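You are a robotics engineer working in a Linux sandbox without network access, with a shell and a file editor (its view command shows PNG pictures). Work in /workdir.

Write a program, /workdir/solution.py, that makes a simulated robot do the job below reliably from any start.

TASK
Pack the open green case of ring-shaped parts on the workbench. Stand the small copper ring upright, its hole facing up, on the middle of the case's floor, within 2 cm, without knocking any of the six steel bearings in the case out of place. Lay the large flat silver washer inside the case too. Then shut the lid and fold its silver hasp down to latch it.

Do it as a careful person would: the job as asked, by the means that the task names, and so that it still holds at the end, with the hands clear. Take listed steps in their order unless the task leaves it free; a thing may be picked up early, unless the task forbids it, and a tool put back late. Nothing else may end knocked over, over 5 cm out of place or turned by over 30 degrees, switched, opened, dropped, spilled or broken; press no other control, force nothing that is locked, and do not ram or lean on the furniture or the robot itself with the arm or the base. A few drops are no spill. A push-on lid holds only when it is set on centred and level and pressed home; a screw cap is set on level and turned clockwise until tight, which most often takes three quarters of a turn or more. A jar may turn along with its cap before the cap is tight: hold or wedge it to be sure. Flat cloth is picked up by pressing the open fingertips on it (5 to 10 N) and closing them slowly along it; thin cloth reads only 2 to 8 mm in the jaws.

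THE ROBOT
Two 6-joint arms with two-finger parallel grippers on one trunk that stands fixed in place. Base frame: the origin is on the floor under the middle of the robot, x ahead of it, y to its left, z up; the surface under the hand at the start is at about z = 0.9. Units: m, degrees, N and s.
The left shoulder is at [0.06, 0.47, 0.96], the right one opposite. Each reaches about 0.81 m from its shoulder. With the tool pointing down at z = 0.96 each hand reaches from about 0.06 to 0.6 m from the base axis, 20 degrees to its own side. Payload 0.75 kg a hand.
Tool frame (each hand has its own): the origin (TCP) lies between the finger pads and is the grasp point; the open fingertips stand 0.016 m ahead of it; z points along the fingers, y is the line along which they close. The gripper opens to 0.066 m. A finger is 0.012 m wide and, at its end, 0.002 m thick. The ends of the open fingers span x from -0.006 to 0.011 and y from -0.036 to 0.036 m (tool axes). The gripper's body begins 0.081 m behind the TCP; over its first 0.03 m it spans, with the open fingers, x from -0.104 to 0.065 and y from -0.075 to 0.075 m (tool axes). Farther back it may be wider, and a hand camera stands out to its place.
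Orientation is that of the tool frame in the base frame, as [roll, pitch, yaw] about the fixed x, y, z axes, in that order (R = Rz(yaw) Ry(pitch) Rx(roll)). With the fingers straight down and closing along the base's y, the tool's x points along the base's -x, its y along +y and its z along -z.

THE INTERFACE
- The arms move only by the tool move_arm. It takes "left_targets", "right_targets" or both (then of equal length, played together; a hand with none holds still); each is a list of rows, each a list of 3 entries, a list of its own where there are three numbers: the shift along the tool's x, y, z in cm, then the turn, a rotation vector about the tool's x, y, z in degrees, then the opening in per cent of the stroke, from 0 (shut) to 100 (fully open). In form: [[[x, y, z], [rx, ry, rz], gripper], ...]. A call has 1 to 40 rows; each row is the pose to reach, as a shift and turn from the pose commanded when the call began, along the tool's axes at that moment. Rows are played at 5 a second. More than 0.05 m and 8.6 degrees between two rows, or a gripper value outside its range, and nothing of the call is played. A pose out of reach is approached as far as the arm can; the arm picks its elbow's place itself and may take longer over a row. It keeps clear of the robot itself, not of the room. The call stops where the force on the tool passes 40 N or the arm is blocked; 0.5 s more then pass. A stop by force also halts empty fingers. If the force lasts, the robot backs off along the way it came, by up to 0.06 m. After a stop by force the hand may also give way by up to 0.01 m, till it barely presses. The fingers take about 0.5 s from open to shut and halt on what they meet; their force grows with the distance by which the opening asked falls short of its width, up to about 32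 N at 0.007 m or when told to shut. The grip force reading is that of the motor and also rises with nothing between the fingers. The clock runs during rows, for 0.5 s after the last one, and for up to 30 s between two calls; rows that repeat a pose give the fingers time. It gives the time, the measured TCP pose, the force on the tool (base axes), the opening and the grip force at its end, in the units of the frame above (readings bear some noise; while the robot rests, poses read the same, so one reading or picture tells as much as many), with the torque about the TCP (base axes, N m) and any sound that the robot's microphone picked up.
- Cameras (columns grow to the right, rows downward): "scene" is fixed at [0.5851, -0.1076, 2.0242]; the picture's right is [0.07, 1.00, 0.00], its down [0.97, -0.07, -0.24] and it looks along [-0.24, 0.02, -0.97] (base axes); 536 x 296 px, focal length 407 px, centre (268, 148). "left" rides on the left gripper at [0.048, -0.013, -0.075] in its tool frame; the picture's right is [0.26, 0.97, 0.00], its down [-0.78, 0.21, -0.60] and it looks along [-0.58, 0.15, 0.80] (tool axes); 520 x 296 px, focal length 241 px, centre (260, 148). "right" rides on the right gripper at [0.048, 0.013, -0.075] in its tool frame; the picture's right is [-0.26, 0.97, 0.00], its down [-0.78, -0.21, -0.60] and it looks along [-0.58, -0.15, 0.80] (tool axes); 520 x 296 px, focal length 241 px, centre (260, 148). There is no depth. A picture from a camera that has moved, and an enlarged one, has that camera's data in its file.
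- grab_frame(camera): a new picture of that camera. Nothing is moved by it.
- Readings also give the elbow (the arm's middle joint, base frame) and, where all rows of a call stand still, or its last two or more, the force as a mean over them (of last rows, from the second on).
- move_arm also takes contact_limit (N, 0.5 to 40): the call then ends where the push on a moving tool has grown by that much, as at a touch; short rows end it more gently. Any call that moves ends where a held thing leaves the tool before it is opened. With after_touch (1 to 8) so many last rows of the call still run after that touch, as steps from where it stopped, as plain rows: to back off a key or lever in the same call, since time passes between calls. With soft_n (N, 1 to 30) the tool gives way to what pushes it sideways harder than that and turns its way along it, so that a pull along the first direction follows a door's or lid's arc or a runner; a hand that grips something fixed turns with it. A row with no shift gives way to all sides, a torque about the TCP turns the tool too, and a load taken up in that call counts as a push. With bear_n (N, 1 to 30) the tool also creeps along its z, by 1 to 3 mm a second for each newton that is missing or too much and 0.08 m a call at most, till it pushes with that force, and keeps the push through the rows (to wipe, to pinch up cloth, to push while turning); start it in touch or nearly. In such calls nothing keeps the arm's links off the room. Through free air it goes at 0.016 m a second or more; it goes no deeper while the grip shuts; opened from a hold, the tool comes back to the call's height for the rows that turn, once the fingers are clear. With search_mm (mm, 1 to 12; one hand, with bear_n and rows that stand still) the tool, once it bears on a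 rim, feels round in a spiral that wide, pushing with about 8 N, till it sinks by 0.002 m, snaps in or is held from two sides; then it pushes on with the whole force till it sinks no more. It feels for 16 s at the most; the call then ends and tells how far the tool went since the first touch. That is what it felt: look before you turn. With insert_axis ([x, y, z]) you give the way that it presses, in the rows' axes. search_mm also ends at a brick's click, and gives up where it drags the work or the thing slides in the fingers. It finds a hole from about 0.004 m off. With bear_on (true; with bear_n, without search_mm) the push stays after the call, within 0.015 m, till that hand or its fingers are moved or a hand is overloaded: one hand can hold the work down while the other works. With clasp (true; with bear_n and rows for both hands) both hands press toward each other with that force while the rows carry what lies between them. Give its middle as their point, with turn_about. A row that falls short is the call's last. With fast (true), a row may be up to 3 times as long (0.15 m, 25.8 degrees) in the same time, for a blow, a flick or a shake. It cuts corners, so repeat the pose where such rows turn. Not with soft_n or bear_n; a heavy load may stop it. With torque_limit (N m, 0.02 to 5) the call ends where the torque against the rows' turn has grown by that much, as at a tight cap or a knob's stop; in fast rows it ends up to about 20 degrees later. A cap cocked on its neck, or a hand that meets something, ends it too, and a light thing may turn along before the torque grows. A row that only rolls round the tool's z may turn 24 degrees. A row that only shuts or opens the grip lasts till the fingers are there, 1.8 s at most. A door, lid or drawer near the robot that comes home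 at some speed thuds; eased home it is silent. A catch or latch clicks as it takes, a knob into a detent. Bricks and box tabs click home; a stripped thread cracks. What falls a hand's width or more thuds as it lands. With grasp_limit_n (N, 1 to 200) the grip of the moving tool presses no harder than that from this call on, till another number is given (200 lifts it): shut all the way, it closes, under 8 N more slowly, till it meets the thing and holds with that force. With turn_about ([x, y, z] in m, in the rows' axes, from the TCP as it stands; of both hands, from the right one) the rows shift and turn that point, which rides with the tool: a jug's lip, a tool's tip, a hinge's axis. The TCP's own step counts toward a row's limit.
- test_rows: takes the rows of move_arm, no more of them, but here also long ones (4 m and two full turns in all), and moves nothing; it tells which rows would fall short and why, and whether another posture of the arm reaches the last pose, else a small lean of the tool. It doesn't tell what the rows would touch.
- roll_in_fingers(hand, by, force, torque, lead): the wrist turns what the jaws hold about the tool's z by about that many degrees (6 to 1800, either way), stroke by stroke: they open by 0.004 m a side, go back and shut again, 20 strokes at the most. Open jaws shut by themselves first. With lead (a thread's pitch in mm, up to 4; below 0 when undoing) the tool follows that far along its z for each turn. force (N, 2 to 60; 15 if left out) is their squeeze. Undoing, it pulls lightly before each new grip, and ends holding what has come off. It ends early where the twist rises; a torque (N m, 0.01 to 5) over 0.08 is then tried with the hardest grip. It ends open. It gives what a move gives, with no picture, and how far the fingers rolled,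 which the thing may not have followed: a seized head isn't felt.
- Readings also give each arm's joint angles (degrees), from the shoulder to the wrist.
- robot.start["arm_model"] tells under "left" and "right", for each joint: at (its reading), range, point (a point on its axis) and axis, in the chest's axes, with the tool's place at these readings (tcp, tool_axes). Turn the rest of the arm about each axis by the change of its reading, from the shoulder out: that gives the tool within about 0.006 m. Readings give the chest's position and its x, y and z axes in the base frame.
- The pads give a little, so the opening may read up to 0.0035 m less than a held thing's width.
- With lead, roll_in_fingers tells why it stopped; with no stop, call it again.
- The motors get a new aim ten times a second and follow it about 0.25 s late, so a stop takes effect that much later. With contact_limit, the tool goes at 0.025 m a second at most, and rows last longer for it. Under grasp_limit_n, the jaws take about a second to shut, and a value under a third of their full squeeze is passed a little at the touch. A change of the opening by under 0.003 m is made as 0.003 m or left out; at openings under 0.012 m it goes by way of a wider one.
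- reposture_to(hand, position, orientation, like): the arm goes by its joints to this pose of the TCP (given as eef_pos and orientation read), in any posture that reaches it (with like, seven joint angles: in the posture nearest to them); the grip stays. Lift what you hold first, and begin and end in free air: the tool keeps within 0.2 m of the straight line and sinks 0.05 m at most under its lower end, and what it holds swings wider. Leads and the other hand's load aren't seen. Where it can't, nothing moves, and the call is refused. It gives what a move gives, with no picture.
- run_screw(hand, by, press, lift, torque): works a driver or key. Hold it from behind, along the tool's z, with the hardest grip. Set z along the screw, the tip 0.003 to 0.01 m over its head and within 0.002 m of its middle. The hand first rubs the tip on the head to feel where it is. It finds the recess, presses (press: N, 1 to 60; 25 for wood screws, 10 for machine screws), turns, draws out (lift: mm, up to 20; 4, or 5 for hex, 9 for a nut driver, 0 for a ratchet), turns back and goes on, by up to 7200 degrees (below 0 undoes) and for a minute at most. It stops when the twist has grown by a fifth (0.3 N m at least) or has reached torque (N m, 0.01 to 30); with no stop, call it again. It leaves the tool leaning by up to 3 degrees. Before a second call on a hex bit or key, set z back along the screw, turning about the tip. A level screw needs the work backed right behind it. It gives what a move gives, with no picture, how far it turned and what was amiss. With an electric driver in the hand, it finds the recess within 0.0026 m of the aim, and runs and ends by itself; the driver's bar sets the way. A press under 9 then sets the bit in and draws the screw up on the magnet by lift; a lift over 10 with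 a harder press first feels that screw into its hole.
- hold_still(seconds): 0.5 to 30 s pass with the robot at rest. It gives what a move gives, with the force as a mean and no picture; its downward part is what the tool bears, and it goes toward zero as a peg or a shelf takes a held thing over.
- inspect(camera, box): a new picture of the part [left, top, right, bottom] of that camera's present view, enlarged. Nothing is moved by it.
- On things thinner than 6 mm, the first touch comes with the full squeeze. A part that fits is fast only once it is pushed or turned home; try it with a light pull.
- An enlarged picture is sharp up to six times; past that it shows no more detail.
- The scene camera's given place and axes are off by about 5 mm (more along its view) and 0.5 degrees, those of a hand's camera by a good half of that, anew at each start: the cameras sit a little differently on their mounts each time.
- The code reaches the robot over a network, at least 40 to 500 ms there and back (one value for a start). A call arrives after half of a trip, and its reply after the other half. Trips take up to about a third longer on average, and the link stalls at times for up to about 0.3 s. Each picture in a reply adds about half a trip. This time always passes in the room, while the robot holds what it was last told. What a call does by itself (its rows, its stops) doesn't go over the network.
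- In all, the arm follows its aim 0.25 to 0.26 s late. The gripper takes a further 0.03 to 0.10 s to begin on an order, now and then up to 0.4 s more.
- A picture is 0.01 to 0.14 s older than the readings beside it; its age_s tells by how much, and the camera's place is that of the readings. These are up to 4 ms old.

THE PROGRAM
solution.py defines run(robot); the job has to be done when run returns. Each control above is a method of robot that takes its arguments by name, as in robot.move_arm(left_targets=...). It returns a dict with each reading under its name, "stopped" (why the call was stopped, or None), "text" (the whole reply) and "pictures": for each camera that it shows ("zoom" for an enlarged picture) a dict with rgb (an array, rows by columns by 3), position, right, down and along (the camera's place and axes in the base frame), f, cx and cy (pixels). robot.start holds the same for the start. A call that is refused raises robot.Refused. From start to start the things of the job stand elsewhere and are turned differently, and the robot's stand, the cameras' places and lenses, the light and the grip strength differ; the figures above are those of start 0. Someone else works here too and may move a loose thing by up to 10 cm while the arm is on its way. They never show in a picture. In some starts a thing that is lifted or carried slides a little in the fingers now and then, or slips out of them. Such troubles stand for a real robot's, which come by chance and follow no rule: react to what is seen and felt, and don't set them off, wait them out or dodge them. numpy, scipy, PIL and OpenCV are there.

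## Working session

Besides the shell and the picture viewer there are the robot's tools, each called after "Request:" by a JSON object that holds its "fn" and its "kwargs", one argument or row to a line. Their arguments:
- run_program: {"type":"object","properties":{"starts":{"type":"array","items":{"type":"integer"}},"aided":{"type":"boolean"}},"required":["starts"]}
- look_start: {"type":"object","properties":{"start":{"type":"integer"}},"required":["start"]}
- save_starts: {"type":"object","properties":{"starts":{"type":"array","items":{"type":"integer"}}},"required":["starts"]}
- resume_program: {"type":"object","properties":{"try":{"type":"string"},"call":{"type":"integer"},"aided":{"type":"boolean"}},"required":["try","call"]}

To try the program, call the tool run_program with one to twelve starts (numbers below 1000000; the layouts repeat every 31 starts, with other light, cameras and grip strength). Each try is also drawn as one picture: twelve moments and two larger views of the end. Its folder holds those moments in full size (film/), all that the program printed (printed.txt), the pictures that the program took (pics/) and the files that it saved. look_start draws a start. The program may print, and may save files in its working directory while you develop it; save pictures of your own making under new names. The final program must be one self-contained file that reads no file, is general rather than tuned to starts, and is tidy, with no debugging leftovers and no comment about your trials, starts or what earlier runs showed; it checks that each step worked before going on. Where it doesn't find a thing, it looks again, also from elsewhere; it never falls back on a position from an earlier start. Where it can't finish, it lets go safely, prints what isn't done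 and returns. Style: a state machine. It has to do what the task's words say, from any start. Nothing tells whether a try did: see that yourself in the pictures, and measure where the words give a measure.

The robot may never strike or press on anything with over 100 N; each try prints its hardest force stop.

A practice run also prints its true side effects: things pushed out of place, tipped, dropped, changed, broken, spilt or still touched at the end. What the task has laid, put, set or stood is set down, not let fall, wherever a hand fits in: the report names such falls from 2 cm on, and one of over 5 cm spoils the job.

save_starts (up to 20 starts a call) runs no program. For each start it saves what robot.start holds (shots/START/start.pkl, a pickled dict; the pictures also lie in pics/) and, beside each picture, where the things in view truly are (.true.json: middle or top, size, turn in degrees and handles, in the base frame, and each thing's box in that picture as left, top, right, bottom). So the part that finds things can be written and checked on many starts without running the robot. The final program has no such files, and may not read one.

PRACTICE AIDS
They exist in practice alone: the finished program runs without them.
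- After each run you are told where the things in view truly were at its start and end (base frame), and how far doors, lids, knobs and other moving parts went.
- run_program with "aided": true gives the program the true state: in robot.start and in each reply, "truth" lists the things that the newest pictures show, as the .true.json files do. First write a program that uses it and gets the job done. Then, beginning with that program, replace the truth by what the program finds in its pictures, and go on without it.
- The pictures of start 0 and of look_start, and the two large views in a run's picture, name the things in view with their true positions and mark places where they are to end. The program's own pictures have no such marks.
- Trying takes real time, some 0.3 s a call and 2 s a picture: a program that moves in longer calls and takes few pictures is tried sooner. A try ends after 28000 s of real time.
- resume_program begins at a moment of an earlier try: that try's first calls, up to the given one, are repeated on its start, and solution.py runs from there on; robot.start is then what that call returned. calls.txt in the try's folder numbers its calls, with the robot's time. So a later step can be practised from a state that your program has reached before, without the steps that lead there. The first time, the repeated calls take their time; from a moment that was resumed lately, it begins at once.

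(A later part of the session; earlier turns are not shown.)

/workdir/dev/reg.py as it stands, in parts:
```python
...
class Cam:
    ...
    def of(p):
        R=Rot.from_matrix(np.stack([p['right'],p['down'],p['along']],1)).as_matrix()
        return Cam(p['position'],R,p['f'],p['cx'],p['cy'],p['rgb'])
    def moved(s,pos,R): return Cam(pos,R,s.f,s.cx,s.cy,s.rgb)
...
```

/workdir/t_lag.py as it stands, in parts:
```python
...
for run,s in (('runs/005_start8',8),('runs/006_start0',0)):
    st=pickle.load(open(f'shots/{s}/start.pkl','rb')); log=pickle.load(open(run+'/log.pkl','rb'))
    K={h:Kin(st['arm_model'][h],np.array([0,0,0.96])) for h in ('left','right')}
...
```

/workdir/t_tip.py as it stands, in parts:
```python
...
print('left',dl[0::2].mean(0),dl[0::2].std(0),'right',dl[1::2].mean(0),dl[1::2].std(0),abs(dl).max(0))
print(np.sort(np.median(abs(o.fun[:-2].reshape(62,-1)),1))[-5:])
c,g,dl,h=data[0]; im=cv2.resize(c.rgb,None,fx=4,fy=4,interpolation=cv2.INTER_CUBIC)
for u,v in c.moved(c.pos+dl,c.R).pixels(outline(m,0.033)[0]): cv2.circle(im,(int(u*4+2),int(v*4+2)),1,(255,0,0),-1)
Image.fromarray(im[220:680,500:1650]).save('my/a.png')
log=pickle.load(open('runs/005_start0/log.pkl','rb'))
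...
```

```bash
cd /workdir; mkdir -p src; cat > src/a_head.py <<'E'
"""Pack the bearing case: stand the copper ring in it, add the washer, shut the lid, latch the hasp.

All places are kept in the frame of a top view of the bench that is stitched from the scene camera.
Each hand finds its true pose in that frame by matching its own camera against the wood's grain.
"""
import cv2
import numpy as np
from scipy.optimize import least_squares
from scipy.spatial.transform import Rotation as Rot

UP = np.array([0.0, 0.0, 1.0])
BENCH_Z = 0.9

# The parts (m).
RING_R, RING_H = 0.010, 0.016
WASHER_R, WASHER_H = 0.018, 0.002
BEARING_R, BEARING_H = 0.011, 0.007
CASE_X, CASE_Y, CASE_H, CASE_WALL = 0.085, 0.130, 0.048, 0.007
FLOOR_Z = BENCH_Z + 0.005
LID_T = 0.012

# The hand (m, tool axes).
STROKE = 0.066
TIP = np.array([0.0032, 0.0, 0.016])
TIP_HALF = 0.0048
WRIST_BACK = 0.2
WRIST_REACH = 0.592


def unit(v):
    return v / np.linalg.norm(v)


def turn(axis, degrees):
    return Rot.from_euler(axis, degrees, degrees=True).as_matrix()


def rotvec(R):
    return Rot.from_matrix(R).as_rotvec()


def rotmat(v):
    return Rot.from_rotvec(v).as_matrix()


def tool_axes(heading, lean):
    """Tool with level jaws; its fingers point down and, by lean, along heading (the tool's -x)."""
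    return turn("z", heading) @ turn("y", 180 - lean)


def box(xs, ys, zs):
    return np.array([(x, y, z) for x in xs for y in ys for z in zs], float)


def grow(mask, size):
    return cv2.dilate(mask.astype(np.uint8), np.ones((size, size), np.uint8)) > 0


E
cat > src/b_cam.py <<'E'
# ---------------------------------------------------------------- pictures

class View:
    """A picture with its pinhole camera."""

    def __init__(self, rgb, pos, axes, f, centre):
        self.rgb, self.pos, self.axes, self.f, self.centre = rgb, pos, axes, f, centre

    @classmethod
    def of(cls, pic):
        axes = Rot.from_matrix(np.stack([pic["right"], pic["down"], pic["along"]], 1)).as_matrix()
        centre = np.array([pic["cx"], pic["cy"]]) - 0.5
        return cls(np.asarray(pic["rgb"], np.uint8), np.array(pic["position"], float), axes, pic["f"], centre)

    def placed(self, pos, axes):
        return View(self.rgb, pos, axes, self.f, self.centre)

    def pixels(self, points):
        q = (np.asarray(points, float) - self.pos) @ self.axes
        return self.centre + self.f * q[..., :2] / np.maximum(q[..., 2:], 1e-3)

    def on_level(self, pixels, z):
        q = (np.asarray(pixels, float) - self.centre) / self.f
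        ray = np.concatenate([q, np.ones_like(q[..., :1])], -1) @ self.axes.T
        return self.pos + ray * (z - self.pos[2]) / np.minimum(ray[..., 2:], -1e-3)

    def shows(self, points, margin=1):
        uv = self.pixels(points)
        return np.all((uv >= margin) & (uv <= np.array(self.rgb.shape[1::-1]) - 1 - margin), -1)

    def sample(self, image, points):
        uv = np.clip(self.pixels(points), -1e4, 1e4).astype(np.float32)
        return cv2.remap(image, uv[..., 0], uv[..., 1], cv2.INTER_LINEAR, borderMode=cv2.BORDER_REPLICATE)

    def cover(self, solids):
        """Mask of the pixels that the convex solids hide."""
        mask = np.zeros(self.rgb.shape[:2], np.uint8)
        for solid in solids:
            uv = np.clip(self.pixels(solid), -5000, 5000).round().astype(np.int32)
            cv2.fillConvexPoly(mask, cv2.convexHull(uv), 1)
        return mask > 0


def level_grid(corner, shape, z, cell=0.001):
    i, j = np.meshgrid(np.arange(shape[0]), np.arange(shape[1]), indexing="ij")
    return np.stack([corner[0] + i * cell, corner[1] + j * cell, np.full(i.shape, z)], -1)


def tones(rgb):
    """Log brightness, red over green and green over blue."""
    r, g, b = np.moveaxis(np.log(rgb.astype(np.float32) + 8), -1, 0)
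    return (r + g + b) / 3, r - g, g - b


def is_green(rgb):
    _, red, yellow = tones(rgb)
    return (red < -0.15) & (yellow > -0.3 * red - 0.02)


def outside_by(view, solids, pixels):
    """Signed distance of the pixels from the joint outline of convex solids."""
    distances = []
    for solid in solids:
        uv = view.pixels(solid)
        hull = uv[cv2.convexHull(uv.astype(np.float32), returnPoints=False)[:, 0]]
        edge = np.roll(hull, -1, 0) - hull
        normal = edge[:, ::-1] * [1, -1] / np.maximum(np.linalg.norm(edge, axis=1, keepdims=True), 1e-9)
        distances.append((pixels @ normal.T - (hull * normal).sum(1)).max(1))
    return np.min(distances, 0)


def fit_outline(view, pixels, solids_of, guess, steps, slacks):
    """Parameters at which the solids' outline runs through the pixels, and the misses left."""
    x = np.array(guess, float) / steps
    for slack in slacks:
        fit = least_squares(lambda p: outside_by(view, solids_of(p * steps), pixels), x,
                            loss="cauchy", f_scale=slack, max_nfev=25)
        x = fit.x
    return x * steps, np.abs(fit.fun)


def outline_of(mask, fine=1):
    """Outer border of a mask that is fine times the picture's size, without the picture's frame."""
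    contours, _ = cv2.findContours(mask.astype(np.uint8), cv2.RETR_EXTERNAL, cv2.CHAIN_APPROX_NONE)
    if not contours:
        return np.zeros((0, 2))
    points = np.concatenate(contours)[:, 0]
    inner = np.all((points > 0) & (points < np.array(mask.shape[::-1]) - 1), 1)
    return (points[inner] + 0.5) / fine - 0.5


def enlarge(image, fine):
    return cv2.resize(image, None, fx=fine, fy=fine, interpolation=cv2.INTER_CUBIC)


def grain(rgb, valid):
    """Fine texture of a top view, free of light and shade."""
    light, weight = tones(rgb)[0], valid.astype(np.float32)

    def blur(sigma):
        return cv2.GaussianBlur(light * weight, (0, 0), sigma) / (cv2.GaussianBlur(weight, (0, 0), sigma) + 1e-4)
    return np.clip(blur(1.0) - blur(5.0), -0.15, 0.15) * weight


class BenchMap:
    """Top view of the bench, one cell a millimetre."""
    CORNER, SHAPE, PATCH = np.array([0.2, -0.62]), (520, 1240), 12

    def __init__(self):
        self.grid = level_grid(self.CORNER, self.SHAPE, BENCH_Z)
        self.rgb = np.zeros(self.SHAPE + (3,), np.uint8)
        self.seen = np.zeros(self.SHAPE, bool)
        self.grain = np.zeros(self.SHAPE, np.float32)

    def add(self, view, hidden=None):
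        new = view.shows(self.grid)
        if hidden is not None:
            new &= view.sample(hidden.astype(np.float32), self.grid) < 0.01
        self.rgb[new] = view.sample(view.rgb, self.grid)[new]
        self.seen |= new

    def finish(self):
        self.grain = grain(self.rgb, self.seen & ~grow(is_green(self.rgb), 7))

    def matches(self, view, free, reach):
        """Pixels of the view, and the places on the bench whose grain they show."""
        half = self.PATCH
        middle = (view.pos[:2] + 0.05 * view.axes[:2, 2] - self.CORNER) * 1000
        (i0, j0), (i1, j1) = (np.clip(middle + d, 0, self.SHAPE).astype(int) for d in (-200, 200))
        grid = self.grid[i0:i1, j0:j1]
        ray = grid - view.pos
        valid = view.shows(grid) & (view.sample(free.astype(np.float32), grid) > 0.99)
        valid &= -ray[..., 2] > 0.45 * np.linalg.norm(ray, axis=-1)
        seen = grain(view.sample(cv2.GaussianBlur(view.rgb, (0, 0), 0.6), grid), valid)
        filled = cv2.boxFilter(valid.astype(np.float32), -1, (2 * half + 1,) * 2, borderType=cv2.BORDER_CONSTANT)
        pixels, places = [], []
        for i, j in np.argwhere(filled[half:-half:8, half:-half:8] > 0.85) * 8:
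            a, b = max(0, i0 + i - reach), max(0, j0 + j - reach)
            window = self.grain[a:i0 + i + 2 * half + reach + 1, b:j0 + j + 2 * half + reach + 1]
            score = cv2.matchTemplate(window, seen[i:i + 2 * half + 1, j:j + 2 * half + 1], cv2.TM_CCOEFF_NORMED)
            peak = sharp_peak(score)
            if peak is not None:
                pixels.append(view.pixels(grid[i + half, j + half]))
                places.append(self.CORNER + (peak + [a + half, b + half]) / 1000)
        return np.reshape(pixels, (-1, 2)), np.reshape(places, (-1, 2))

    def register(self, view, free, pivot, doubt):
        """Shift and turn about pivot that set the view right, or None; doubt is (m, rad) of the guess."""
        prior = np.diag(1 / np.repeat(doubt, 3) ** 2)
        x = np.zeros(6)

        def moved(x):
            R = rotmat(x[3:])
            return view.placed(pivot + x[:3] + R @ (view.pos - pivot), R @ view.axes)

        def misses(x):
            return moved(x).on_level(pixels, BENCH_Z)[:, :2] - places

        for reach, slacks in ((int(8 + 2500 * doubt[0]), (0.005, 0.003, 0.0015)), (8, (0.0015,)), (4, (0.0007,))):
            pixels, places = self.matches(moved(x), free, reach)
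            if len(pixels) < 15:
                return None
            if reach > 8:
                miss = misses(x)
                x[:2] -= miss[np.argmax((np.linalg.norm(miss[:, None] - miss, axis=2) < 0.005).sum(1))]
            for slack in np.repeat(slacks, 4):
                miss = misses(x)
                weight = 0.5 / slack / (1 + (miss ** 2).sum(1, keepdims=True) / slack ** 2)
                J = np.stack([((misses(x + 1e-5 * d) - miss) * weight).ravel() / 1e-5 for d in np.eye(6)], 1)
                x = x - np.linalg.solve(J.T @ J + prior, J.T @ (miss * weight).ravel() + prior @ x)
        good = np.linalg.norm(misses(x), axis=1) < 0.001
        return x if good.sum() >= 15 and good.mean() > 0.6 else None


def sharp_peak(score):
    """Place of a correlation's peak, if that is high and sharp both ways."""
    i, j = np.unravel_index(np.argmax(score), score.shape)
    if score[i, j] < 0.6 or not (0 < i < score.shape[0] - 1 and 0 < j < score.shape[1] - 1):
        return None
    n = score[i - 1:i + 2, j - 1:j + 2].astype(float)
    mixed = (n[0, 2] + n[2, 0] - n[0, 0] - n[2, 2]) / 4
    bend = np.array([[2 * n[1, 1] - n[0, 1] - n[2, 1], mixed], [mixed, 2 * n[1, 1] - n[1, 0] - n[1, 2]]])
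    if np.linalg.eigvalsh(bend)[0] < 0.012:
        return None
    return np.array([i, j]) + np.linalg.solve(bend, [(n[2, 1] - n[0, 1]) / 2, (n[1, 2] - n[1, 0]) / 2])


E
cat > src/d_arm.py <<'E'
# ---------------------------------------------------------------- arms

def finger_solids(opening, length):
    """The last length of both fingers (tool axes)."""
    solids = []
    for side in (-1, 1):
        parts = []
        for back, thick in ((0.0, 0.002), (min(length, 0.03), 0.002 + 0.56 * min(length, 0.03)),
                            (length, 0.002 + min(0.56 * length, 0.03))):
            half = TIP_HALF + 0.175 * back
            parts.append(box((TIP[0] - half, TIP[0] + half), side * (opening / 2 + np.array([0, thick])),
                             (TIP[2] - back,)))
        solids.append(np.concatenate(parts))
    return solids


class Chain:
    """Kinematics of one arm."""

    def __init__(self, model, chest):
        self.used = [i for i, axis in enumerate(model["axis"]) if np.any(axis)]
        self.zero = np.radians(model["at"])[self.used]
        self.limits = np.radians(model["range"])[self.used]
        self.axes = np.array([unit(np.array(model["axis"][i])) for i in self.used])
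        self.points = np.array(model["point"])[self.used] + chest
        self.tcp = np.array(model["tcp"]) + chest
        self.tool = Rot.from_matrix(np.transpose(model["tool_axes"])).as_matrix()

    def forward(self, q):
        """TCP, tool axes, the joints' points and the Jacobian."""
        R, t, axes, points = np.eye(3), np.zeros(3), [], []
        for axis, point, Q in zip(self.axes, self.points, rotmat(self.axes * (q - self.zero)[:, None])):
            axes.append(R @ axis)
            points.append(R @ point + t)
            t, R = t + R @ (point - Q @ point), R @ Q
        tcp, axes, points = R @ self.tcp + t, np.array(axes), np.array(points)
        return tcp, R @ self.tool, points, np.vstack([np.cross(axes, tcp - points).T, axes.T])

    def inverse(self, p, R, q):
        for _ in range(12):
            tcp, axes, _, J = self.forward(q)
            miss = np.r_[p - tcp, rotvec(R @ axes.T)]
            if np.abs(miss).max() < 2e-5:
                break
            q = q + np.clip(np.linalg.solve(J.T @ J + 2e-5 * np.eye(6), J.T @ miss), -0.4, 0.4)
        return q, J


class Arm:
    """One arm, driven by true poses in the frame of the bench map."""

    def __init__(self, robot, side, bench):
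        self.robot, self.side, self.bench = robot, side, bench
        self.chain = Chain(robot.start["arm_model"][side], np.array(robot.start["chest position"]))
        self.shoulder = self.chain.points[1]
        self.take_in(robot.start)
        self.home = self.aim = self.read
        self.grip = self.opening
        self.way, self.trim = np.zeros(6), np.zeros(6)
        self.shift, self.twist, self.placed_at = np.zeros(3), np.eye(3), None
        given = View.of(robot.start["pictures"][side])
        p, R = self.read
        self.mount = (R.T @ (given.pos - p), R.T @ given.axes)
        self.mount_known = False
        self.calibrate_mount(given)

    def take_in(self, reply):
        side = self.side
        self.read = (np.array(reply[side + "_eef_pos"], float), turn("xyz", reply[side + "_orientation"]))
        self.joints = np.radians(reply[side + "_joint angles"])[self.chain.used]
        self.opening = reply[side + "_opening"]
        self.force = np.array(reply[side + "_contact_force"], float)
        self.heard = str(reply.get("heard", ""))

    @property
    def pose(self):
        return self.read[0] + self.shift, self.twist @ self.read[1]

    def calibrate_mount(self, view):
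        """Find the camera's true place on the hand from the outline of the fingertips."""
        view = view.placed(*self.mount)
        tips = finger_solids(self.opening, 0.012)
        near = grow(view.cover(tips), 41)
        red = view.rgb[..., 0]
        level = 0.5 * (np.percentile(red[near], 8) + np.percentile(red[near], 70))
        pixels = outline_of(enlarge(red, 3) < level, 3)
        pixels = pixels[near[tuple(pixels.round().astype(int).T[::-1])]][::2]
        if len(pixels) < 50:
            return
        fingers = finger_solids(self.opening, 0.03)
        offset, miss = fit_outline(view, pixels, lambda x: [f - x for f in fingers], np.zeros(3), 0.001, (6, 2, 0.7))
        if np.mean(miss < 1.0) > 0.6 and np.linalg.norm(offset) < 0.013:
            self.mount, self.mount_known = (self.mount[0] + offset, self.mount[1]), True

    def hand_view(self, view):
        p, R = self.pose
        return view.placed(p + R @ self.mount[0], R @ self.mount[1])

    def unhidden(self, view):
        """Pixels of the hand's camera that the fingers leave free."""
        bulk = [box((-0.02, 0.03), side * (self.opening / 2 + np.array([0, 0.04])), (-0.06, -0.04)) for side in (-1, 1)]
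        return ~grow(view.placed(*self.mount).cover(finger_solids(self.opening, 0.06) + bulk), 9)

    def look(self):
        """Take a picture and correct the hand's pose by it. Gives the view and whether that worked."""
        view = View.of(self.robot.grab_frame(camera=self.side)["pictures"][self.side])
        if not self.mount_known and self.opening > 0.03:
            self.calibrate_mount(view)
        free = self.unhidden(view) & ~grow(is_green(view.rgb), 7)
        moved = np.inf if self.placed_at is None else (
            np.linalg.norm(self.read[0] - self.placed_at[0])
            + 0.2 * np.linalg.norm(rotvec(self.read[1] @ self.placed_at[1].T)))
        doubt = np.minimum([0.012, 0.08], np.array([0.001, 0.004]) + moved * np.array([0.025, 0.1]))
        fix = self.bench.register(self.hand_view(view), free, self.pose[0], doubt)
        if fix is not None:
            self.shift, self.twist, self.placed_at = self.shift + fix[:3], rotmat(fix[3:]) @ self.twist, self.read
        return self.hand_view(view), fix is not None

    def lead(self, reach):
        """Joint angles by which the command runs ahead, against the joints' friction."""
        lead = 0.15 * self.way
        lead[1] = -4.1 * reach if self.way[1] < 0 else -0.1
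        lead[2] = -0.5 if self.way[2] < 0 else 0.2
        return np.radians(lead) + self.trim

    def commands(self, poses, step):
        """Commanded poses, one a row, that take the hand through the true poses."""
        p0, R0 = self.read
        q, _ = self.chain.inverse(p0, R0, self.joints)
        result = []
        for p, R in poses:
            p, R = p - self.shift, self.twist.T @ R
            swing = rotvec(R0.T @ R)
            count = int(max(np.linalg.norm(p - p0) / step, np.linalg.norm(swing) / min(4 * step, 0.1))) + 1
            for t in np.arange(1, count + 1) / count:
                pt, Rt = p0 + t * (p - p0), R0 @ rotmat(t * swing)
                last, (q, J) = q, self.chain.inverse(pt, Rt, q)
                self.way = np.where(np.abs(q - last) > 0.001, np.sign(q - last), self.way)
                ahead = J @ self.lead(np.linalg.norm((pt - self.shoulder)[:2]))
                result.append((pt + ahead[:3], rotmat(ahead[3:]) @ Rt))
            p0, R0 = p, R
        return result

    def play(self, commands, **options):
        """Send commanded poses as rows. False if the call was cut short."""
        rows, (p0, R0) = [], self.aim
        for p, R in commands:
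            swing = rotvec(R0.T @ R)
            count = int(max(np.linalg.norm(p - p0) / 0.045, np.linalg.norm(swing) / 0.14)) + 1
            rows += [(p0 + t * (p - p0), R0 @ rotmat(t * swing)) for t in np.arange(1, count + 1) / count]
            p0, R0 = p, R
        percent = float(np.clip(100 * self.grip / STROKE, 0, 100))
        for first in range(0, len(rows), 40):
            part, (p0, R0) = rows[first:first + 40], self.aim
            targets = [[(R0.T @ (p - p0) * 100).tolist(), np.degrees(rotvec(R0.T @ R)).tolist(), percent]
                       for p, R in part]
            reply = self.robot.move_arm(**{self.side + "_targets": targets}, **options)
            self.take_in(reply)
            self.aim = part[-1]
            if reply["stopped"] or "out of reach" in reply["text"]:
                self.aim, self.way, self.trim = self.read, np.zeros(6), np.zeros(6)
                return False
        return True

    def move(self, *poses, step=0.025, **options):
        commands = self.commands(poses, step)
        return self.play(commands + commands[-1:], **options)

    def settle(self, p, R, within=0.001, tries=4):
        """Work off what the soft joints leave between the hand and the pose, in free air."""
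        for _ in range(tries):
            here, axes = self.pose
            miss = np.r_[p - here, rotvec(R @ axes.T)]
            if np.linalg.norm(miss[:3]) < within and np.linalg.norm(miss[3:]) < 6 * within:
                break
            J = self.chain.forward(self.joints)[3]
            change = np.linalg.solve(J.T @ J + 2e-5 * np.eye(6), J.T @ miss)
            gain = np.where(change * self.way < 0, 0.4, 0.9)
            self.trim = np.clip(self.trim + gain * change, -0.025, 0.025)
            if not self.move((p, R)):
                return False
        return True

    def set_grip(self, opening, **options):
        self.grip = opening
        return self.play([self.aim] * 2, **options)


E
cat > dev/trace.py <<'E'
import pickle as _pk, time as _time
np.set_printoptions(precision=1, suppress=True, linewidth=170)
class Tap:
    def __init__(s, robot):
        s._r = robot; s.start = robot.start; s.Refused = robot.Refused; s.log = [('start', {}, robot.start)]; s.last = robot.start
    def __getattr__(s, name):
        def f(**k):
            r = getattr(s._r, name)(**k); s.log.append((name, k, r))
            if 't' in r: s.last = r
            odd = [l for l in r['text'].split('\n') if not l.startswith(('left_', 'right_', 'chest', 't:', 'taken', 'left joints', 'right joints')) and 'times; it has' not in l]
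            if odd: print('   !', len(s.log) - 1, odd)
            return r
        return f
    def save(s): _pk.dump(s.log, open('log.pkl', 'wb'))
def truth(r, name):
    return [t for t in r.get('truth', []) if t['name'] == name]
def show(a, p, R, tag=''):
    here, ax = a.pose
    print(tag, 'err', (here - p) * 1000, np.degrees(R.T @ rotvec(ax @ R.T)), 'F', a.force, 'open %.1f' % (a.opening * 1000))
def zoom(robot, P, k):
    v = View.of(robot.start['pictures']['scene']); u, w = v.pixels(P); W, H = 536 / k, 296 / k
    u = np.clip(u, W / 2, 536 - W / 2); w = np.clip(w, H / 2, 296 - H / 2)
    return robot.inspect(camera='scene', box=[int(u - W / 2), int(w - H / 2), int(u + W / 2), int(w + H / 2)])
def quick_map(robot):
    b = BenchMap(); v = View.of(robot.start['pictures']['scene']); uv = v.pixels(box((0.25, 0.64), (-0.45, 0.55), (0.9,)))
    need = b.grid[50:440:10, 170:1170:10].reshape(-1, 3); need = need[v.shows(need)]; uv = v.pixels(need)
    for i in range(3):
        for j in range(3):
            bx = [i * 178, j * 98, i * 178 + 180, j * 98 + 100]
            if np.sum(np.all((uv >= bx[:2]) & (uv < bx[2:]), 1)) > 5: b.add(View.of(robot.inspect(camera='scene', box=bx)['pictures']['zoom']))
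    b.finish(); return b
E
cat > t_mount2.py <<'E'
import pickle
exec(''.join(open(f'src/{n}.py').read() for n in ('a_head','b_cam','d_arm')))
np.set_printoptions(precision=1,suppress=True,linewidth=170)
class R: pass
out=[]
for s in range(31):
    r=R(); r.start=pickle.load(open(f'shots/{s}/start.pkl','rb'))
    for h in ('left','right'):
        a=Arm(r,h,None); out.append(np.r_[(a.mount[0]-[0.048,0.013*(1 if h=='right' else -1),-0.075])*1000,a.mount_known])
out=np.array(out); print(out.mean(0),out.std(0)); np.save('my/m2.npy',out)
E
python3 t_mount2.py; sed -i 's/^print(np.sort/m2=np.load("my\/m2.npy"); print("diff",(m2[:,:3]-dl).mean(0),(m2[:,:3]-dl).std(0),abs(m2[:,:3]-dl).max(0)); print(np.sort/' t_tip.py; python3 t_tip.py | grep diff
```

```text
[ 0.1 -0.   0.7  1. ] [2.2 1.8 2.4 0.1]
diff [ 0.08  0.06 -0.01] [0.42 0.3  0.43] [3.15 2.09 2.74]
```

```bash
cd /workdir; cat > dev/e4.py <<'E'
def run(robot):
    robot=Tap(robot)
    b=quick_map(robot); a=Arm(robot,'left',b); print('mount',a.mount_known,a.mount[0]*1000)
    def washer():
        r=robot.grab_frame(camera='scene'); t=truth(r,'fender washer')
        if not t: t=truth(robot.grab_frame(camera='left'),'fender washer')
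        print('     washer',[(x['centre'],x['tilt']) for x in t]); return np.array(t[0]['centre'])
    W=washer()
    # offset of the map: find the washer's disc near its true place
    g=tones(b.rgb)[1]; k=np.zeros((49,49),np.float32); yy,xx=np.mgrid[-24:25,-24:25]; rr=np.hypot(xx,yy); k[(rr<17)&(rr>12)]=-1/((rr<17)&(rr>12)).sum(); k[(rr>19)&(rr<24)]=1/((rr>19)&(rr<24)).sum()
    s=cv2.filter2D(g,-1,k); i,j=((W[:2]-b.CORNER)*1000).astype(int); u,v=np.unravel_index(np.argmax(s[i-30:i+30,j-30:j+30]),(60,60))
    off=np.r_[b.CORNER+np.array([i-30+u,j-30+v])/1000-W[:2],0]; print('off',off*1000)
    for lean,dh,press in ((0,0,0.003),(15,0,0.003),(25,0,0.003),(8,0,0.001),(-15,160,0.003)):
        W=washer()+off; head=np.degrees(np.arctan2(*(W-a.shoulder)[1::-1]))
        R=tool_axes(head+dh,lean); low=TIP+[TIP_HALF*np.sign(lean)*min(1,abs(lean)/15)*0.7,0,0]
        drop=max(-(R@(TIP+[s_*TIP_HALF,0,0]))[2] for s_ in (-1,1))
        def at(h): p=W-R@low; p[2]=BENCH_Z+drop+h; return p
        a.grip=0.054
        a.move((at(0.05),R)); print(a.look()[1]); a.move((at(0.008),R)); print(a.look()[1]); show(a,at(0.008),R,'hover'); a.settle(at(0.006),R,0.0007); print(a.look()[1]); show(a,at(0.006),R,'settled')
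        a.move((at(-press),R),step=0.004); a.look(); show(a,at(0),R,'down')
        a.set_grip(0.0); a.look(); show(a,at(0),R,'shut lean %d'%lean)
        a.move((at(0.03),R),step=0.01); a.look(); show(a,at(0.03),R,'up'); washer()
        a.move((at(0.001),R),step=0.005); a.set_grip(0.05); a.move((at(0.06),R)); 
        a.move((np.array([0.3,0.45,1.08]),tool_axes(0,0)))
    robot.save()
E
cat > mk.sh <<'E'
#!/bin/bash
cd /workdir; cat src/a_*.py src/b_*.py $(ls src/c_*.py 2>/dev/null) src/d_*.py $(ls src/e_*.py 2>/dev/null) dev/trace.py "$@" > solution.py
E
chmod +x mk.sh; ./mk.sh dev/e4.py
```

```text
(no output)
```

Request:
{"fn": "run_program", "kwargs": {
  "starts": [8],
  "aided": true
}}

```text
start 8: the program ran to its end; ended at 135 s after 112 calls; force stops 0; side effects: none; picture: runs/007_start8/film.png
truly, at the start (base frame, m): copper ferrule middle [0.387, -0.206, 0.908], turned -23.0 degrees; bearing case top [0.45, 0.05, 0.905], turned -90.0 degrees; ball bearing middle [0.41, 0.05, 0.908], turned -87.0 degrees; ball bearing middle [0.485, 0.05, 0.908], turned -95.0 degrees; fender washer middle [0.351, 0.29, 0.901], turned 83.0 degrees; bearing case lid middle [0.57, 0.049, 1.027], turned to 110.0 degrees (shut 0.0, open 110.0); bearing case hasp middle [0.606, 0.05, 1.125], turned to 80.0 degrees (shut 0.0, open 80.0); brass knob middle [0.4, -0.28, 0.913], turned 0.0 degrees; moisture meter switch middle [0.577, 0.421, 0.93], slid to -0.0 (shut 0.0, open 0.012); moisture meter middle [0.569, 0.468, 0.913], turned 100.0 degrees; started nail middle [0.62, -0.35, 0.975], slid to 0.0 (shut 0.0, open 0.025); cordless driver chuck middle [0.63, 0.276, 1.094], turned to -0.0 degrees (shut 0.0, open 360.0); walnut serving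 board middle [0.63, -0.56, 0.91], turned 90.0 degrees; bar clamp middle [0.6, 0.759, 0.912], turned 0.0 degrees; ball bearing middle [0.41, 0.13, 0.908], turned -93.0 degrees; shelf beam middle [0.62, -0.27, 0.93], turned 90.0 degrees
truly, at the end (base frame, m): copper ferrule middle [0.387, -0.206, 0.908], turned -23.0 degrees; bearing case top [0.45, 0.05, 0.905], turned -90.0 degrees; ball bearing middle [0.41, 0.05, 0.908], turned -87.0 degrees; ball bearing middle [0.485, 0.05, 0.908], turned -95.0 degrees; fender washer middle [0.367, 0.211, 0.901], turned 51.0 degrees; bearing case lid middle [0.57, 0.049, 1.027], turned to 110.0 degrees (shut 0.0, open 110.0); bearing case hasp middle [0.606, 0.05, 1.125], turned to 80.0 degrees (shut 0.0, open 80.0); moisture meter switch middle [0.577, 0.421, 0.93], slid to -0.0 (shut 0.0, open 0.012); moisture meter middle [0.569, 0.468, 0.913], turned 100.0 degrees; brass knob middle [0.4, -0.28, 0.913], turned 0.0 degrees; cordless driver chuck middle [0.63, 0.276, 1.094], turned to -0.0 degrees (shut 0.0, open 360.0); ball bearing middle [0.41, 0.13, 0.908], turned -93.0 degrees; started nail middle [0.62, -0.35, 0.975], slid to 0.0 (shut 0.0, open 0.025); ball bearing middle [0.485, 0.13, 0.908], turned -95.0 degrees; bar clamp middle [0.6, 0.759, 0.912], turned 0.0 degrees; walnut serving board middle [0.63, -0.56, 0.91], turned 90.0 degrees
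truly, parts that move: bearing case lid turns from 0 (shut) to 110 (open) degrees: 110 at the start, 110 to 110 on the way, 110 at the end; bearing case hasp turns from 0 (shut) to 80 (open) degrees: 80 at the start, 80 to 80 on the way, 80 at the end; moisture meter switch slides from 0 (shut) to 12 (open) mm: -0 at the start, -0 to -0 on the way, -0 at the end; started nail slides from 0 (shut) to 25 (open) mm: 0 at the start, 0 to 0 on the way, 0 at the end; cordless driver chuck turns from 0 (shut) to 360 (open) degrees: -0 at the start, -0 to -0 on the way, -0 at the end
mount True [ 49.9 -11.6 -73.3]
     washer [([0.351, 0.29, 0.901], 0)]
off [-10.   6.   0.]
     washer [([0.351, 0.29, 0.901], 0)]
True
True
hover err [-1.1  0.7  1.5] [-0.4 -0.4  0.2] F [1.3 0.7 6.4] open 54.1
True
settled err [ 0.3  0.  -1.4] [0.1 0.1 0.2] F [12.9 -7.8 -2.8] open 54.1
down err [0.4 0.5 2.1] [-0.  -0.1  0.3] F [ 1.5  0.4 15.9] open 53.8
shut lean 0 err [ 0.2 -0.6  2. ] [ 0.1 -0.4  0.1] F [-1.1 -1.9 13.6] open 32.0
up err [ 0.6  0.5 -0.3] [ 0.   0.2 -0.1] F [ 0.3 -1.6 -9.8] open 32.0
     washer [([0.352, 0.291, 0.929], 0)]
     washer [([0.352, 0.291, 0.901], 0)]
True
True
hover err [-0.  -0.8  1.4] [-0.2 -0.2  0. ] F [ 0.2 -0.8  5.6] open 54.1
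True
settled err [-0.1  0.1 -0.1] [-0.1  0.1 -0.1] F [10.3 -5.  -2.1] open 54.1
down err [-1.1 -0.4  1.9] [ 0.2 -0.3 -0.1] F [-1.4  0.7 21.8] open 54.1
shut lean 15 err [ 0.5 -0.4  2. ] [ 0.  -0.8  0. ] F [ 0.7  1.4 18.1] open 32.0
up err [-1.2  0.5 -3.2] [ 0.1  0.5 -0.1] F [ 1.8 -0.4 -9.9] open 32.0
     washer [([0.352, 0.292, 0.926], 1)]
     washer [([0.353, 0.29, 0.901], 0)]
True
True
hover err [-1.4 -1.5 -1.2] [0.3 0.3 0. ] F [-0.6 -1.7  8.4] open 54.1
True
settled err [-0.4 -0.4 -0.4] [-0.  -0.   0.3] F [ 9.3 -6.4 -0.4] open 54.1
down err [ 0.4 -0.9  1.9] [ 0.2 -0.4  0.3] F [-5.8  3.8 16.8] open 54.1
shut lean 25 err [ 1.4 -1.3  1.8] [ 0.2 -0.9  0.1] F [-4.4 -0.1 19.1] open 0.0
up err [ 1.3  1.2 -1. ] [ 0.1 -0.1 -0. ] F [  2.9  -1.2 -10.2] open 0.0
     washer [([0.362, 0.218, 0.901], 0)]
     washer [([0.362, 0.218, 0.901], 0)]
True
True
hover err [-1.6  0.6 -0.2] [0.4 0.1 0.3] F [ 1.7 -0.5  6.3] open 54.4
True
settled err [ 0.2 -0.1  0.1] [0.1 0.2 0. ] F [ 8.5 -7.7 -2.7] open 54.4
down err [0.6 0.8 2. ] [ 0.1 -0.2  0.1] F [-4.5  2.6  8.1] open 54.4
shut lean 8 err [0.9 1.1 2. ] [ 0.1 -0.1  0.1] F [-4.   0.5  8.7] open 32.3
up err [ 1.1  0.6 -1.7] [ 0.1  0.3 -0.1] F [ 2.3 -1.2 -9. ] open 32.3
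     washer [([0.366, 0.217, 0.928], 0)]
     washer [([0.365, 0.216, 0.901], 0)]
True
True
hover err [-0.6 -1.5  0.3] [-0.4  0.3  0.5] F [ 1.3 -0.4  6.4] open 54.4
True
settled err [ 0.1  0.8 -0.2] [ 0.1 -0.2 -0. ] F [ 8.2 -8.3 -4. ] open 54.4
down err [0.6 0.7 2.2] [ 0.1  0.4 -0.3] F [ 1.7  1.1 15. ] open 54.4
shut lean -15 err [ 0.1 -1.1  2.1] [-0.   0.8 -0.2] F [-4.   2.3  7.7] open 32.0
up err [2.1 1.9 1.1] [-0.1  0.1 -0. ] F [ 0.9 -1.4 -9. ] open 32.0
     washer [([0.369, 0.213, 0.93], 0)]
```

```bash
cd /workdir; cat > v.py <<'E'
import sys,pickle,numpy as np,cv2
from PIL import Image
# v.py run cols scale idx...   (indices into log.pkl; a:b ranges)
run,cols,sc=sys.argv[1],int(sys.argv[2]),float(sys.argv[3]); log=pickle.load(open(run+'/log.pkl','rb'))
idx=[]
for a in sys.argv[4:]:
    idx+=list(range(*map(int,a.split(':')))) if ':' in a else [int(a)]
ims=[]
for i in idx:
    if i>=len(log): continue
    for c,p in log[i][2].get('pictures',{}).items():
        b=np.zeros((296,536,3),np.uint8); a=p['rgb']; b[:a.shape[0],:a.shape[1]]=a[:296,:536]
        b=cv2.resize(b,None,fx=sc,fy=sc,interpolation=cv2.INTER_AREA); cv2.putText(b,f'{i} {c}',(5,15),0,0.5,(255,255,0),1); ims.append(b)
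while len(ims)%cols: ims.append(np.zeros_like(ims[0]))
Image.fromarray(np.vstack([np.hstack(ims[i:i+cols]) for i in range(0,len(ims),cols)])).save('my/a.png')
E
python3 - <<'E'
import pickle
log=pickle.load(open('/workdir/runs/007_start8/log.pkl','rb'))
for i,(n,k,r) in enumerate(log):
    if 45<i<70: print(i,n,r.get('t'),r.get('left_eef_pos'),r.get('left_opening'),[t['centre'] for t in r.get('truth',[]) if 'washer' in t['name']])
E
python3 v.py runs/007_start8 3 0.8 37:42 50:66
```

```text
46 move_arm 48.2 [0.3534, 0.2884, 0.918] 0.032 [[0.353, 0.29, 0.901]]
47 move_arm 49.5 [0.3515, 0.2855, 0.9181] 0.0493 [[0.353, 0.29, 0.901]]
48 move_arm 51.3 [0.3536, 0.2884, 0.9721] 0.0502 [[0.353, 0.29, 0.901]]
49 move_arm 53.8 [0.3108, 0.4416, 1.0763] 0.0502 [[0.353, 0.29, 0.901]]
50 grab_frame None None None [[0.353, 0.29, 0.901]]
51 move_arm 56.7 [0.349, 0.2888, 0.9652] 0.0541 [[0.362, 0.218, 0.901]]
52 grab_frame None None None [[0.362, 0.218, 0.901]]
53 move_arm 58.7 [0.3512, 0.2894, 0.9241] 0.0541 [[0.362, 0.218, 0.901]]
54 grab_frame None None None [[0.362, 0.218, 0.901]]
55 move_arm 60.4 [0.3528, 0.2928, 0.9218] 0.0541 [[0.362, 0.218, 0.901]]
56 move_arm 61.5 [0.3532, 0.2925, 0.9218] 0.0541 [[0.362, 0.218, 0.901]]
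57 move_arm 62.7 [0.3527, 0.29, 0.9236] 0.0541 [[0.362, 0.218, 0.901]]
58 move_arm 63.9 [0.3527, 0.2899, 0.9234] 0.0541 [[0.362, 0.218, 0.901]]
59 grab_frame None None None [[0.362, 0.218, 0.901]]
60 move_arm 65.9 [0.353, 0.2898, 0.9193] 0.0541 [[0.362, 0.218, 0.901]]
61 grab_frame None None None [[0.362, 0.218, 0.901]]
62 move_arm 67.9 [0.3543, 0.2894, 0.9191] 0.0 [[0.362, 0.218, 0.901]]
63 grab_frame None None None [[0.362, 0.218, 0.901]]
64 move_arm 70.0 [0.3534, 0.2913, 0.946] 0.0 [[0.362, 0.218, 0.901]]
65 grab_frame None None None [[0.362, 0.218, 0.901]]
66 grab_frame None None None [[0.362, 0.218, 0.901]]
67 move_arm 73.1 [0.352, 0.2899, 0.9194] 0.0 [[0.362, 0.218, 0.901]]
68 move_arm 74.6 [0.3493, 0.2853, 0.9193] 0.0496 [[0.362, 0.218, 0.901]]
69 move_arm 76.1 [0.3514, 0.289, 0.9753] 0.0506 [[0.362, 0.218, 0.901]]
```

View /workdir/my/a.png

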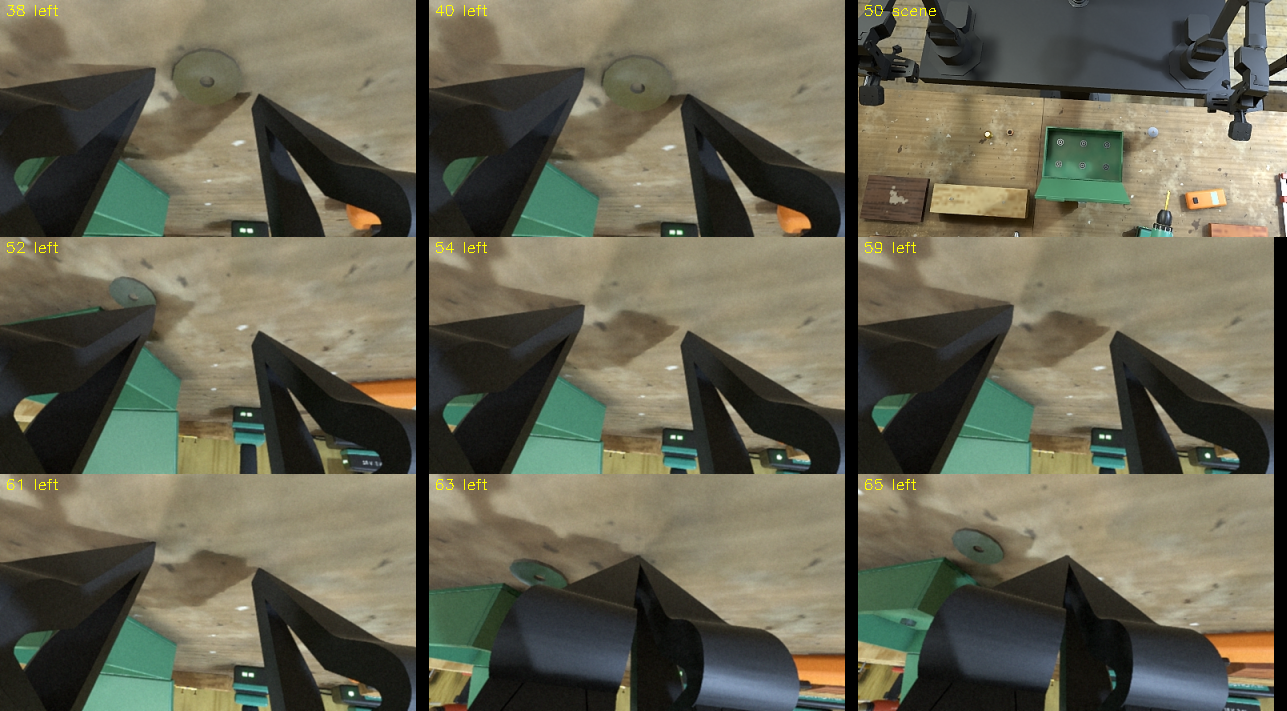

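```bash
cd /workdir; cat > src/c1_case.py <<'E'
# ---------------------------------------------------------------- finding things

class Case:
    """The case: its middle, its yaw and the lid's angle (degrees). Its own x points to the hinge."""

    def __init__(self, x, y, yaw, lid):
        self.middle, self.yaw, self.lid = np.array([x, y, 0.0]), yaw, lid
        self.axes = turn("z", yaw)

    def world(self, points):
        return self.middle + np.asarray(points, float) @ self.axes.T

    def local(self, points):
        return (np.asarray(points, float) - self.middle) @ self.axes

    def lid_frame(self, angle):
        """Hinge point and axes: from the hinge to the free edge, along the hinge, out of the lid's top."""
        a = np.radians(angle)
        axes = np.array([[-np.cos(a), 0, np.sin(a)], [0, 1, 0], [np.sin(a), 0, np.cos(a)]])
        return self.world([CASE_X, 0, BENCH_Z + CASE_H]), self.axes @ axes

    def solids(self):
        hinge, axes = self.lid_frame(self.lid)
        return [self.world(box((-CASE_X, CASE_X), (-CASE_Y, CASE_Y), (BENCH_Z, BENCH_Z + CASE_H))),
                hinge + box((0, 2 * CASE_X), (-CASE_Y, CASE_Y), (0, LID_T)) @ axes.T]

    def holds(self, point):
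        return np.all(np.abs(self.local(point)[:2]) < [CASE_X - CASE_WALL, CASE_Y - CASE_WALL])


def find_case(view, hidden, lids=(110, 60, 0)):
    """Fit the case's outline to the largest green patch; None if it does not fit."""
    green = cv2.morphologyEx(is_green(cv2.GaussianBlur(view.rgb, (0, 0), 0.7)).astype(np.uint8),
                             cv2.MORPH_CLOSE, np.ones((3, 3), np.uint8))
    count, labels, stats, centres = cv2.connectedComponentsWithStats(green)
    if count < 2:
        return None
    largest = 1 + np.argmax(stats[1:, cv2.CC_STAT_AREA])
    patch = labels == largest
    pixels = outline_of(enlarge(patch.astype(np.float32), 2) > 0.5, 2)
    pixels = pixels[~hidden[tuple(pixels.round().astype(int).T[::-1])]]
    if len(pixels) < 100:
        return None
    pixels = pixels[::len(pixels) // 300 + 1]
    x, y, _ = view.on_level(centres[largest], BENCH_Z + CASE_H)
    per_mm = 0.001 * view.f / np.linalg.norm(view.pos - [x, y, BENCH_Z])
    best, best_score = None, 0.0
    for lid in lids:
        for yaw in (0, -30, 30):
            fit, miss = fit_outline(view, pixels, lambda p: Case(*p).solids(), (x - 0.0003 * lid, y, yaw, lid),
                                    np.array([0.01, 0.01, 4, 5]), per_mm * np.array([15, 4, 1.5]))
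            model = view.cover(Case(*fit).solids()) & ~hidden
            filled = (model & patch).sum() / max((model | patch & ~hidden).sum(), 1)
            score = np.mean(miss < 1 + 2 * per_mm) * (filled > 0.6) * (-6 < fit[3] < 125)
            if score > best_score:
                best, best_score = Case(*fit), score
            if best_score > 0.85:
                return best
    return best if best_score > 0.55 else None


E
cat > ld.py <<'E'
import pickle,glob,json,time,sys
from PIL import Image
for f in sorted(glob.glob('/workdir/src/[a-e]*.py')): exec(compile(open(f).read(),f,'exec'))
np.set_printoptions(precision=1,suppress=True,linewidth=170)
E
cat > t_case.py <<'E'
exec(open('ld.py').read())
for s in range(31):
    d=pickle.load(open(f'shots/{s}/start.pkl','rb')); v=View.of(d['pictures']['scene'])
    T=[t for t in json.load(open(f'shots/{s}/pics/000_scene.true.json'))['things'] if t['name']=='bearing case' and 'top' in t][0]['top']
    t=time.time(); c=find_case(v,np.zeros(v.rgb.shape[:2],bool))
    m=[outside_by(v,c.solids(),outline_of(is_green(v.rgb)&grow(v.cover(c.solids()),9)))] if c else None
    print(s,None if c is None else ((c.middle-T)[:2]*1000,round(c.yaw,1),round(c.lid,1),round(float(np.mean(abs(m[0])<1.5)),2)),'%.1fs'%(time.time()-t),end=' | ' if s%2==0 else '\n')
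E
python3 t_case.py | sed 's/np.float64//g; s/array//g'
```

```text
0 (([ 7.2, 12.1]), (-0.5), (108.7), 0.95) 0.0s | 1 (([  0.6, -22.9]), (0.2), (109.4), 0.97) 0.0s
2 (([16.1, -1.9]), (-0.3), (106.8), 0.76) 0.2s | 3 (([ 4.4, -2.5]), (0.6), (108.6), 0.96) 0.0s
4 (([7.8, 8.3]), (0.2), (108.3), 0.9) 0.0s | 5 (([2.9, 2.6]), (0.6), (108.6), 0.96) 0.0s
6 (([0.1, 0.7]), (0.3), (108.9), 0.96) 0.0s | 7 (([-0.2,  1.5]), (0.5), (108.0), 0.88) 0.0s
8 (([-6.8,  3.4]), (0.1), (110.3), 0.99) 0.0s | 9 (([-3.1, 13.1]), (-0.9), (110.1), 0.88) 0.0s
10 (([-4.5, 11.1]), (0.3), (107.8), 0.84) 0.0s | 11 (([ 8.5, -8.9]), (0.2), (108.3), 0.93) 0.0s
12 (([ 5.5, -7.3]), (-0.5), (108.2), 0.9) 0.0s | 13 (([10. ,  4.4]), (0.2), (107.2), 0.92) 0.0s
14 (([-1.1, -4.4]), (-0.5), (106.9), 0.66) 0.3s | 15 (([-4.9, -6.4]), (0.5), (108.6), 0.85) 0.0s
16 (([ 7.5, -8. ]), (0.4), (108.0), 0.92) 0.0s | 17 (([ 8.6, -1.7]), (0.5), (108.4), 0.96) 0.0s
18 (([ 6.4, -3. ]), (0.1), (108.5), 0.92) 0.0s | 19 (([-2.2,  2.6]), (-0.2), (108.0), 0.83) 0.0s
20 (([-6.6, -0.7]), (-0.2), (108.9), 0.91) 0.0s | 21 (([17. , -2.3]), (-0.2), (107.3), 0.82) 0.2s
22 (([  5.5, -10.7]), (0.2), (108.7), 0.94) 0.0s | 23 (([1.7, 3.2]), (-0.5), (108.3), 0.92) 0.0s
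24 (([5.2, 3.2]), (-0.1), (110.3), 0.92) 0.0s | 25 (([10.4,  6.7]), (-0.2), (108.0), 0.85) 0.2s
26 (([ 6.1, -7.2]), (0.8), (108.9), 0.89) 0.0s | 27 (([13.6, -7.5]), (-0.6), (106.8), 0.92) 0.0s
28 (([3., 8.]), (-0.2), (108.0), 0.95) 0.0s | 29 (([ 1.7, -7.7]), (0.1), (109.4), 1.0) 0.0s
30 (([-0.8, -0.5]), (-0.0), (107.6), 0.85) 0.0s | 
```

```bash
cd /workdir; cat > t_lid.py <<'E'
exec(open('ld.py').read())
st=pickle.load(open('shots/0/start.pkl','rb')); ch=Chain(st['arm_model']['right'],np.array([0,0,0.96]))
def straddle(case,a,beta,sway,u=0.13,depth=0.025,side=-1):
    hinge,A=case.lid_frame(a); U,Y,N=A.T; Y=-side*Y
    z=np.cos(np.radians(beta))*Y-np.sin(np.radians(beta))*N
    z=unit(z+np.tan(np.radians(sway))*-U); x=unit(-U+(U@z)*z); R=np.stack([x,np.cross(z,x),z],1)
    edge=hinge+u*U-CASE_Y*Y+0.006*N
    return edge-R@(TIP-[0,0,depth]),R
for y0 in (-0.1,-0.05,0.05,0.1,0.15,0.18):
    c=Case(0.45,y0,0,110); q=ch.zero.copy(); p0,R0=ch.forward(q)[:2]; print(y0)
    for a,b,sw in ((110,-15,10),(90,-10,10),(70,0,10),(45,15,15),(25,25,20),(8,30,20)):
        p,R=straddle(c,a,b,sw); w=rotvec(R0.T@R); mn=9
        for t in np.linspace(0,1,30): q,_=ch.inverse(p0+t*(p-p0),R0@rotmat(t*w),q); mn=min(mn,abs(q[4]))
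        p0,R0=p,R
        print('  ',a,np.degrees(q),'wrist %.3f'%np.linalg.norm(p-0.2*R[:,2]-ch.points[1]),'minbend %.0f'%np.degrees(mn))
E
python3 t_lid.py
```

```text
-0.1
   110 [  6.8  30.5  72.8  79.2  70.  -79.3] wrist 0.520 minbend 65
   90 [   7.1   22.4   87.2   85.9   70.7 -107.4] wrist 0.477 minbend 70
   70 [   7.1   18.5   94.9   85.4   76.6 -132.3] wrist 0.451 minbend 71
   45 [   9.3   11.3  103.8   74.3   72.8 -158.1] wrist 0.419 minbend 73
   25 [  13.4    3.8  116.2   71.3   57.1 -180.2] wrist 0.369 minbend 57
   8 [  16.4    2.1  126.7   82.6   45.2 -208.4] wrist 0.323 minbend 45
-0.05
   110 [ 12.5  32.3  69.8  79.5  64.8 -76.8] wrist 0.528 minbend 61
   90 [  13.2   24.    84.6   87.4   64.9 -106. ] wrist 0.486 minbend 64
   70 [  13.6   20.1   92.4   87.6   70.7 -131. ] wrist 0.460 minbend 65
   45 [  16.4   13.2  101.1   76.3   66.8 -155.4] wrist 0.429 minbend 67
   25 [  21.3    6.3  112.9   73.1   50.8 -176.7] wrist 0.383 minbend 51
   8 [  24.9    4.9  122.9   86.1   38.6 -206. ] wrist 0.340 minbend 39
0.05
   110 [ 23.   39.5  57.2  76.9  55.7 -68.3] wrist 0.558 minbend 52
   90 [  24.6   30.3   74.1   87.9   54.2 -100.6] wrist 0.517 minbend 54
   70 [  25.6   26.2   82.6   89.9   59.6 -126.6] wrist 0.492 minbend 54
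   45 [  29.    20.    90.8   77.9   56.2 -148.7] wrist 0.465 minbend 56
   25 [  34.7   14.2  101.7   72.8   40.3 -167.4] wrist 0.427 minbend 40
   8 [  38.9   13.3  110.9   87.8   27.5 -198.2] wrist 0.391 minbend 27
0.1
   110 [ 27.8  45.7  45.9  72.8  52.5 -60.7] wrist 0.578 minbend 49
   90 [ 29.7  35.2  65.6  86.   49.4 -95.8] wrist 0.539 minbend 49
   70 [  30.8   30.8   74.9   89.4   54.6 -122.9] wrist 0.515 minbend 49
   45 [  34.4   24.8   83.2   76.9   51.8 -143.8] wrist 0.490 minbend 52
   25 [  40.2   19.4   93.7   69.8   36.5 -160.6] wrist 0.455 minbend 36
   8 [  44.4   18.6  102.7   83.9   23.1 -190.6] wrist 0.423 minbend 23
0.15
   110 [ 32.1  57.4  23.5  63.6  52.4 -46.2] wrist 0.602 minbend 47
   90 [ 34.3  41.8  53.9  81.5  45.5 -88.2] wrist 0.564 minbend 45
   70 [  35.5   36.6   64.7   87.1   50.1 -117.3] wrist 0.541 minbend 45
   45 [  39.2   30.6   73.4   74.1   48.4 -137.4] wrist 0.519 minbend 48
   25 [  44.9   25.4   84.    64.3   33.9 -151.8] wrist 0.488 minbend 34
   8 [  49.    24.5   92.9   74.8   19.8 -178.5] wrist 0.458 minbend 20
0.18
   110 [ 34.6  53.8  24.2  64.   46.6 -48.2] wrist 0.618 minbend 46
   90 [ 36.8  79.7 -21.7  51.9  58.9 -42.7] wrist 0.581 minbend 45
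   70 [ 38.1  86.2 -34.4  54.1  65.6 -60.5] wrist 0.558 minbend 59
   45 [ 41.8  89.2 -43.7  44.8  78.8 -79.7] wrist 0.537 minbend 66
   25 [ 47.4  94.7 -54.7  28.2  85.4 -92.7] wrist 0.508 minbend 79
   8 [  51.4  102.6  -63.8   17.2   83.8 -105.1] wrist 0.480 minbend 84
```

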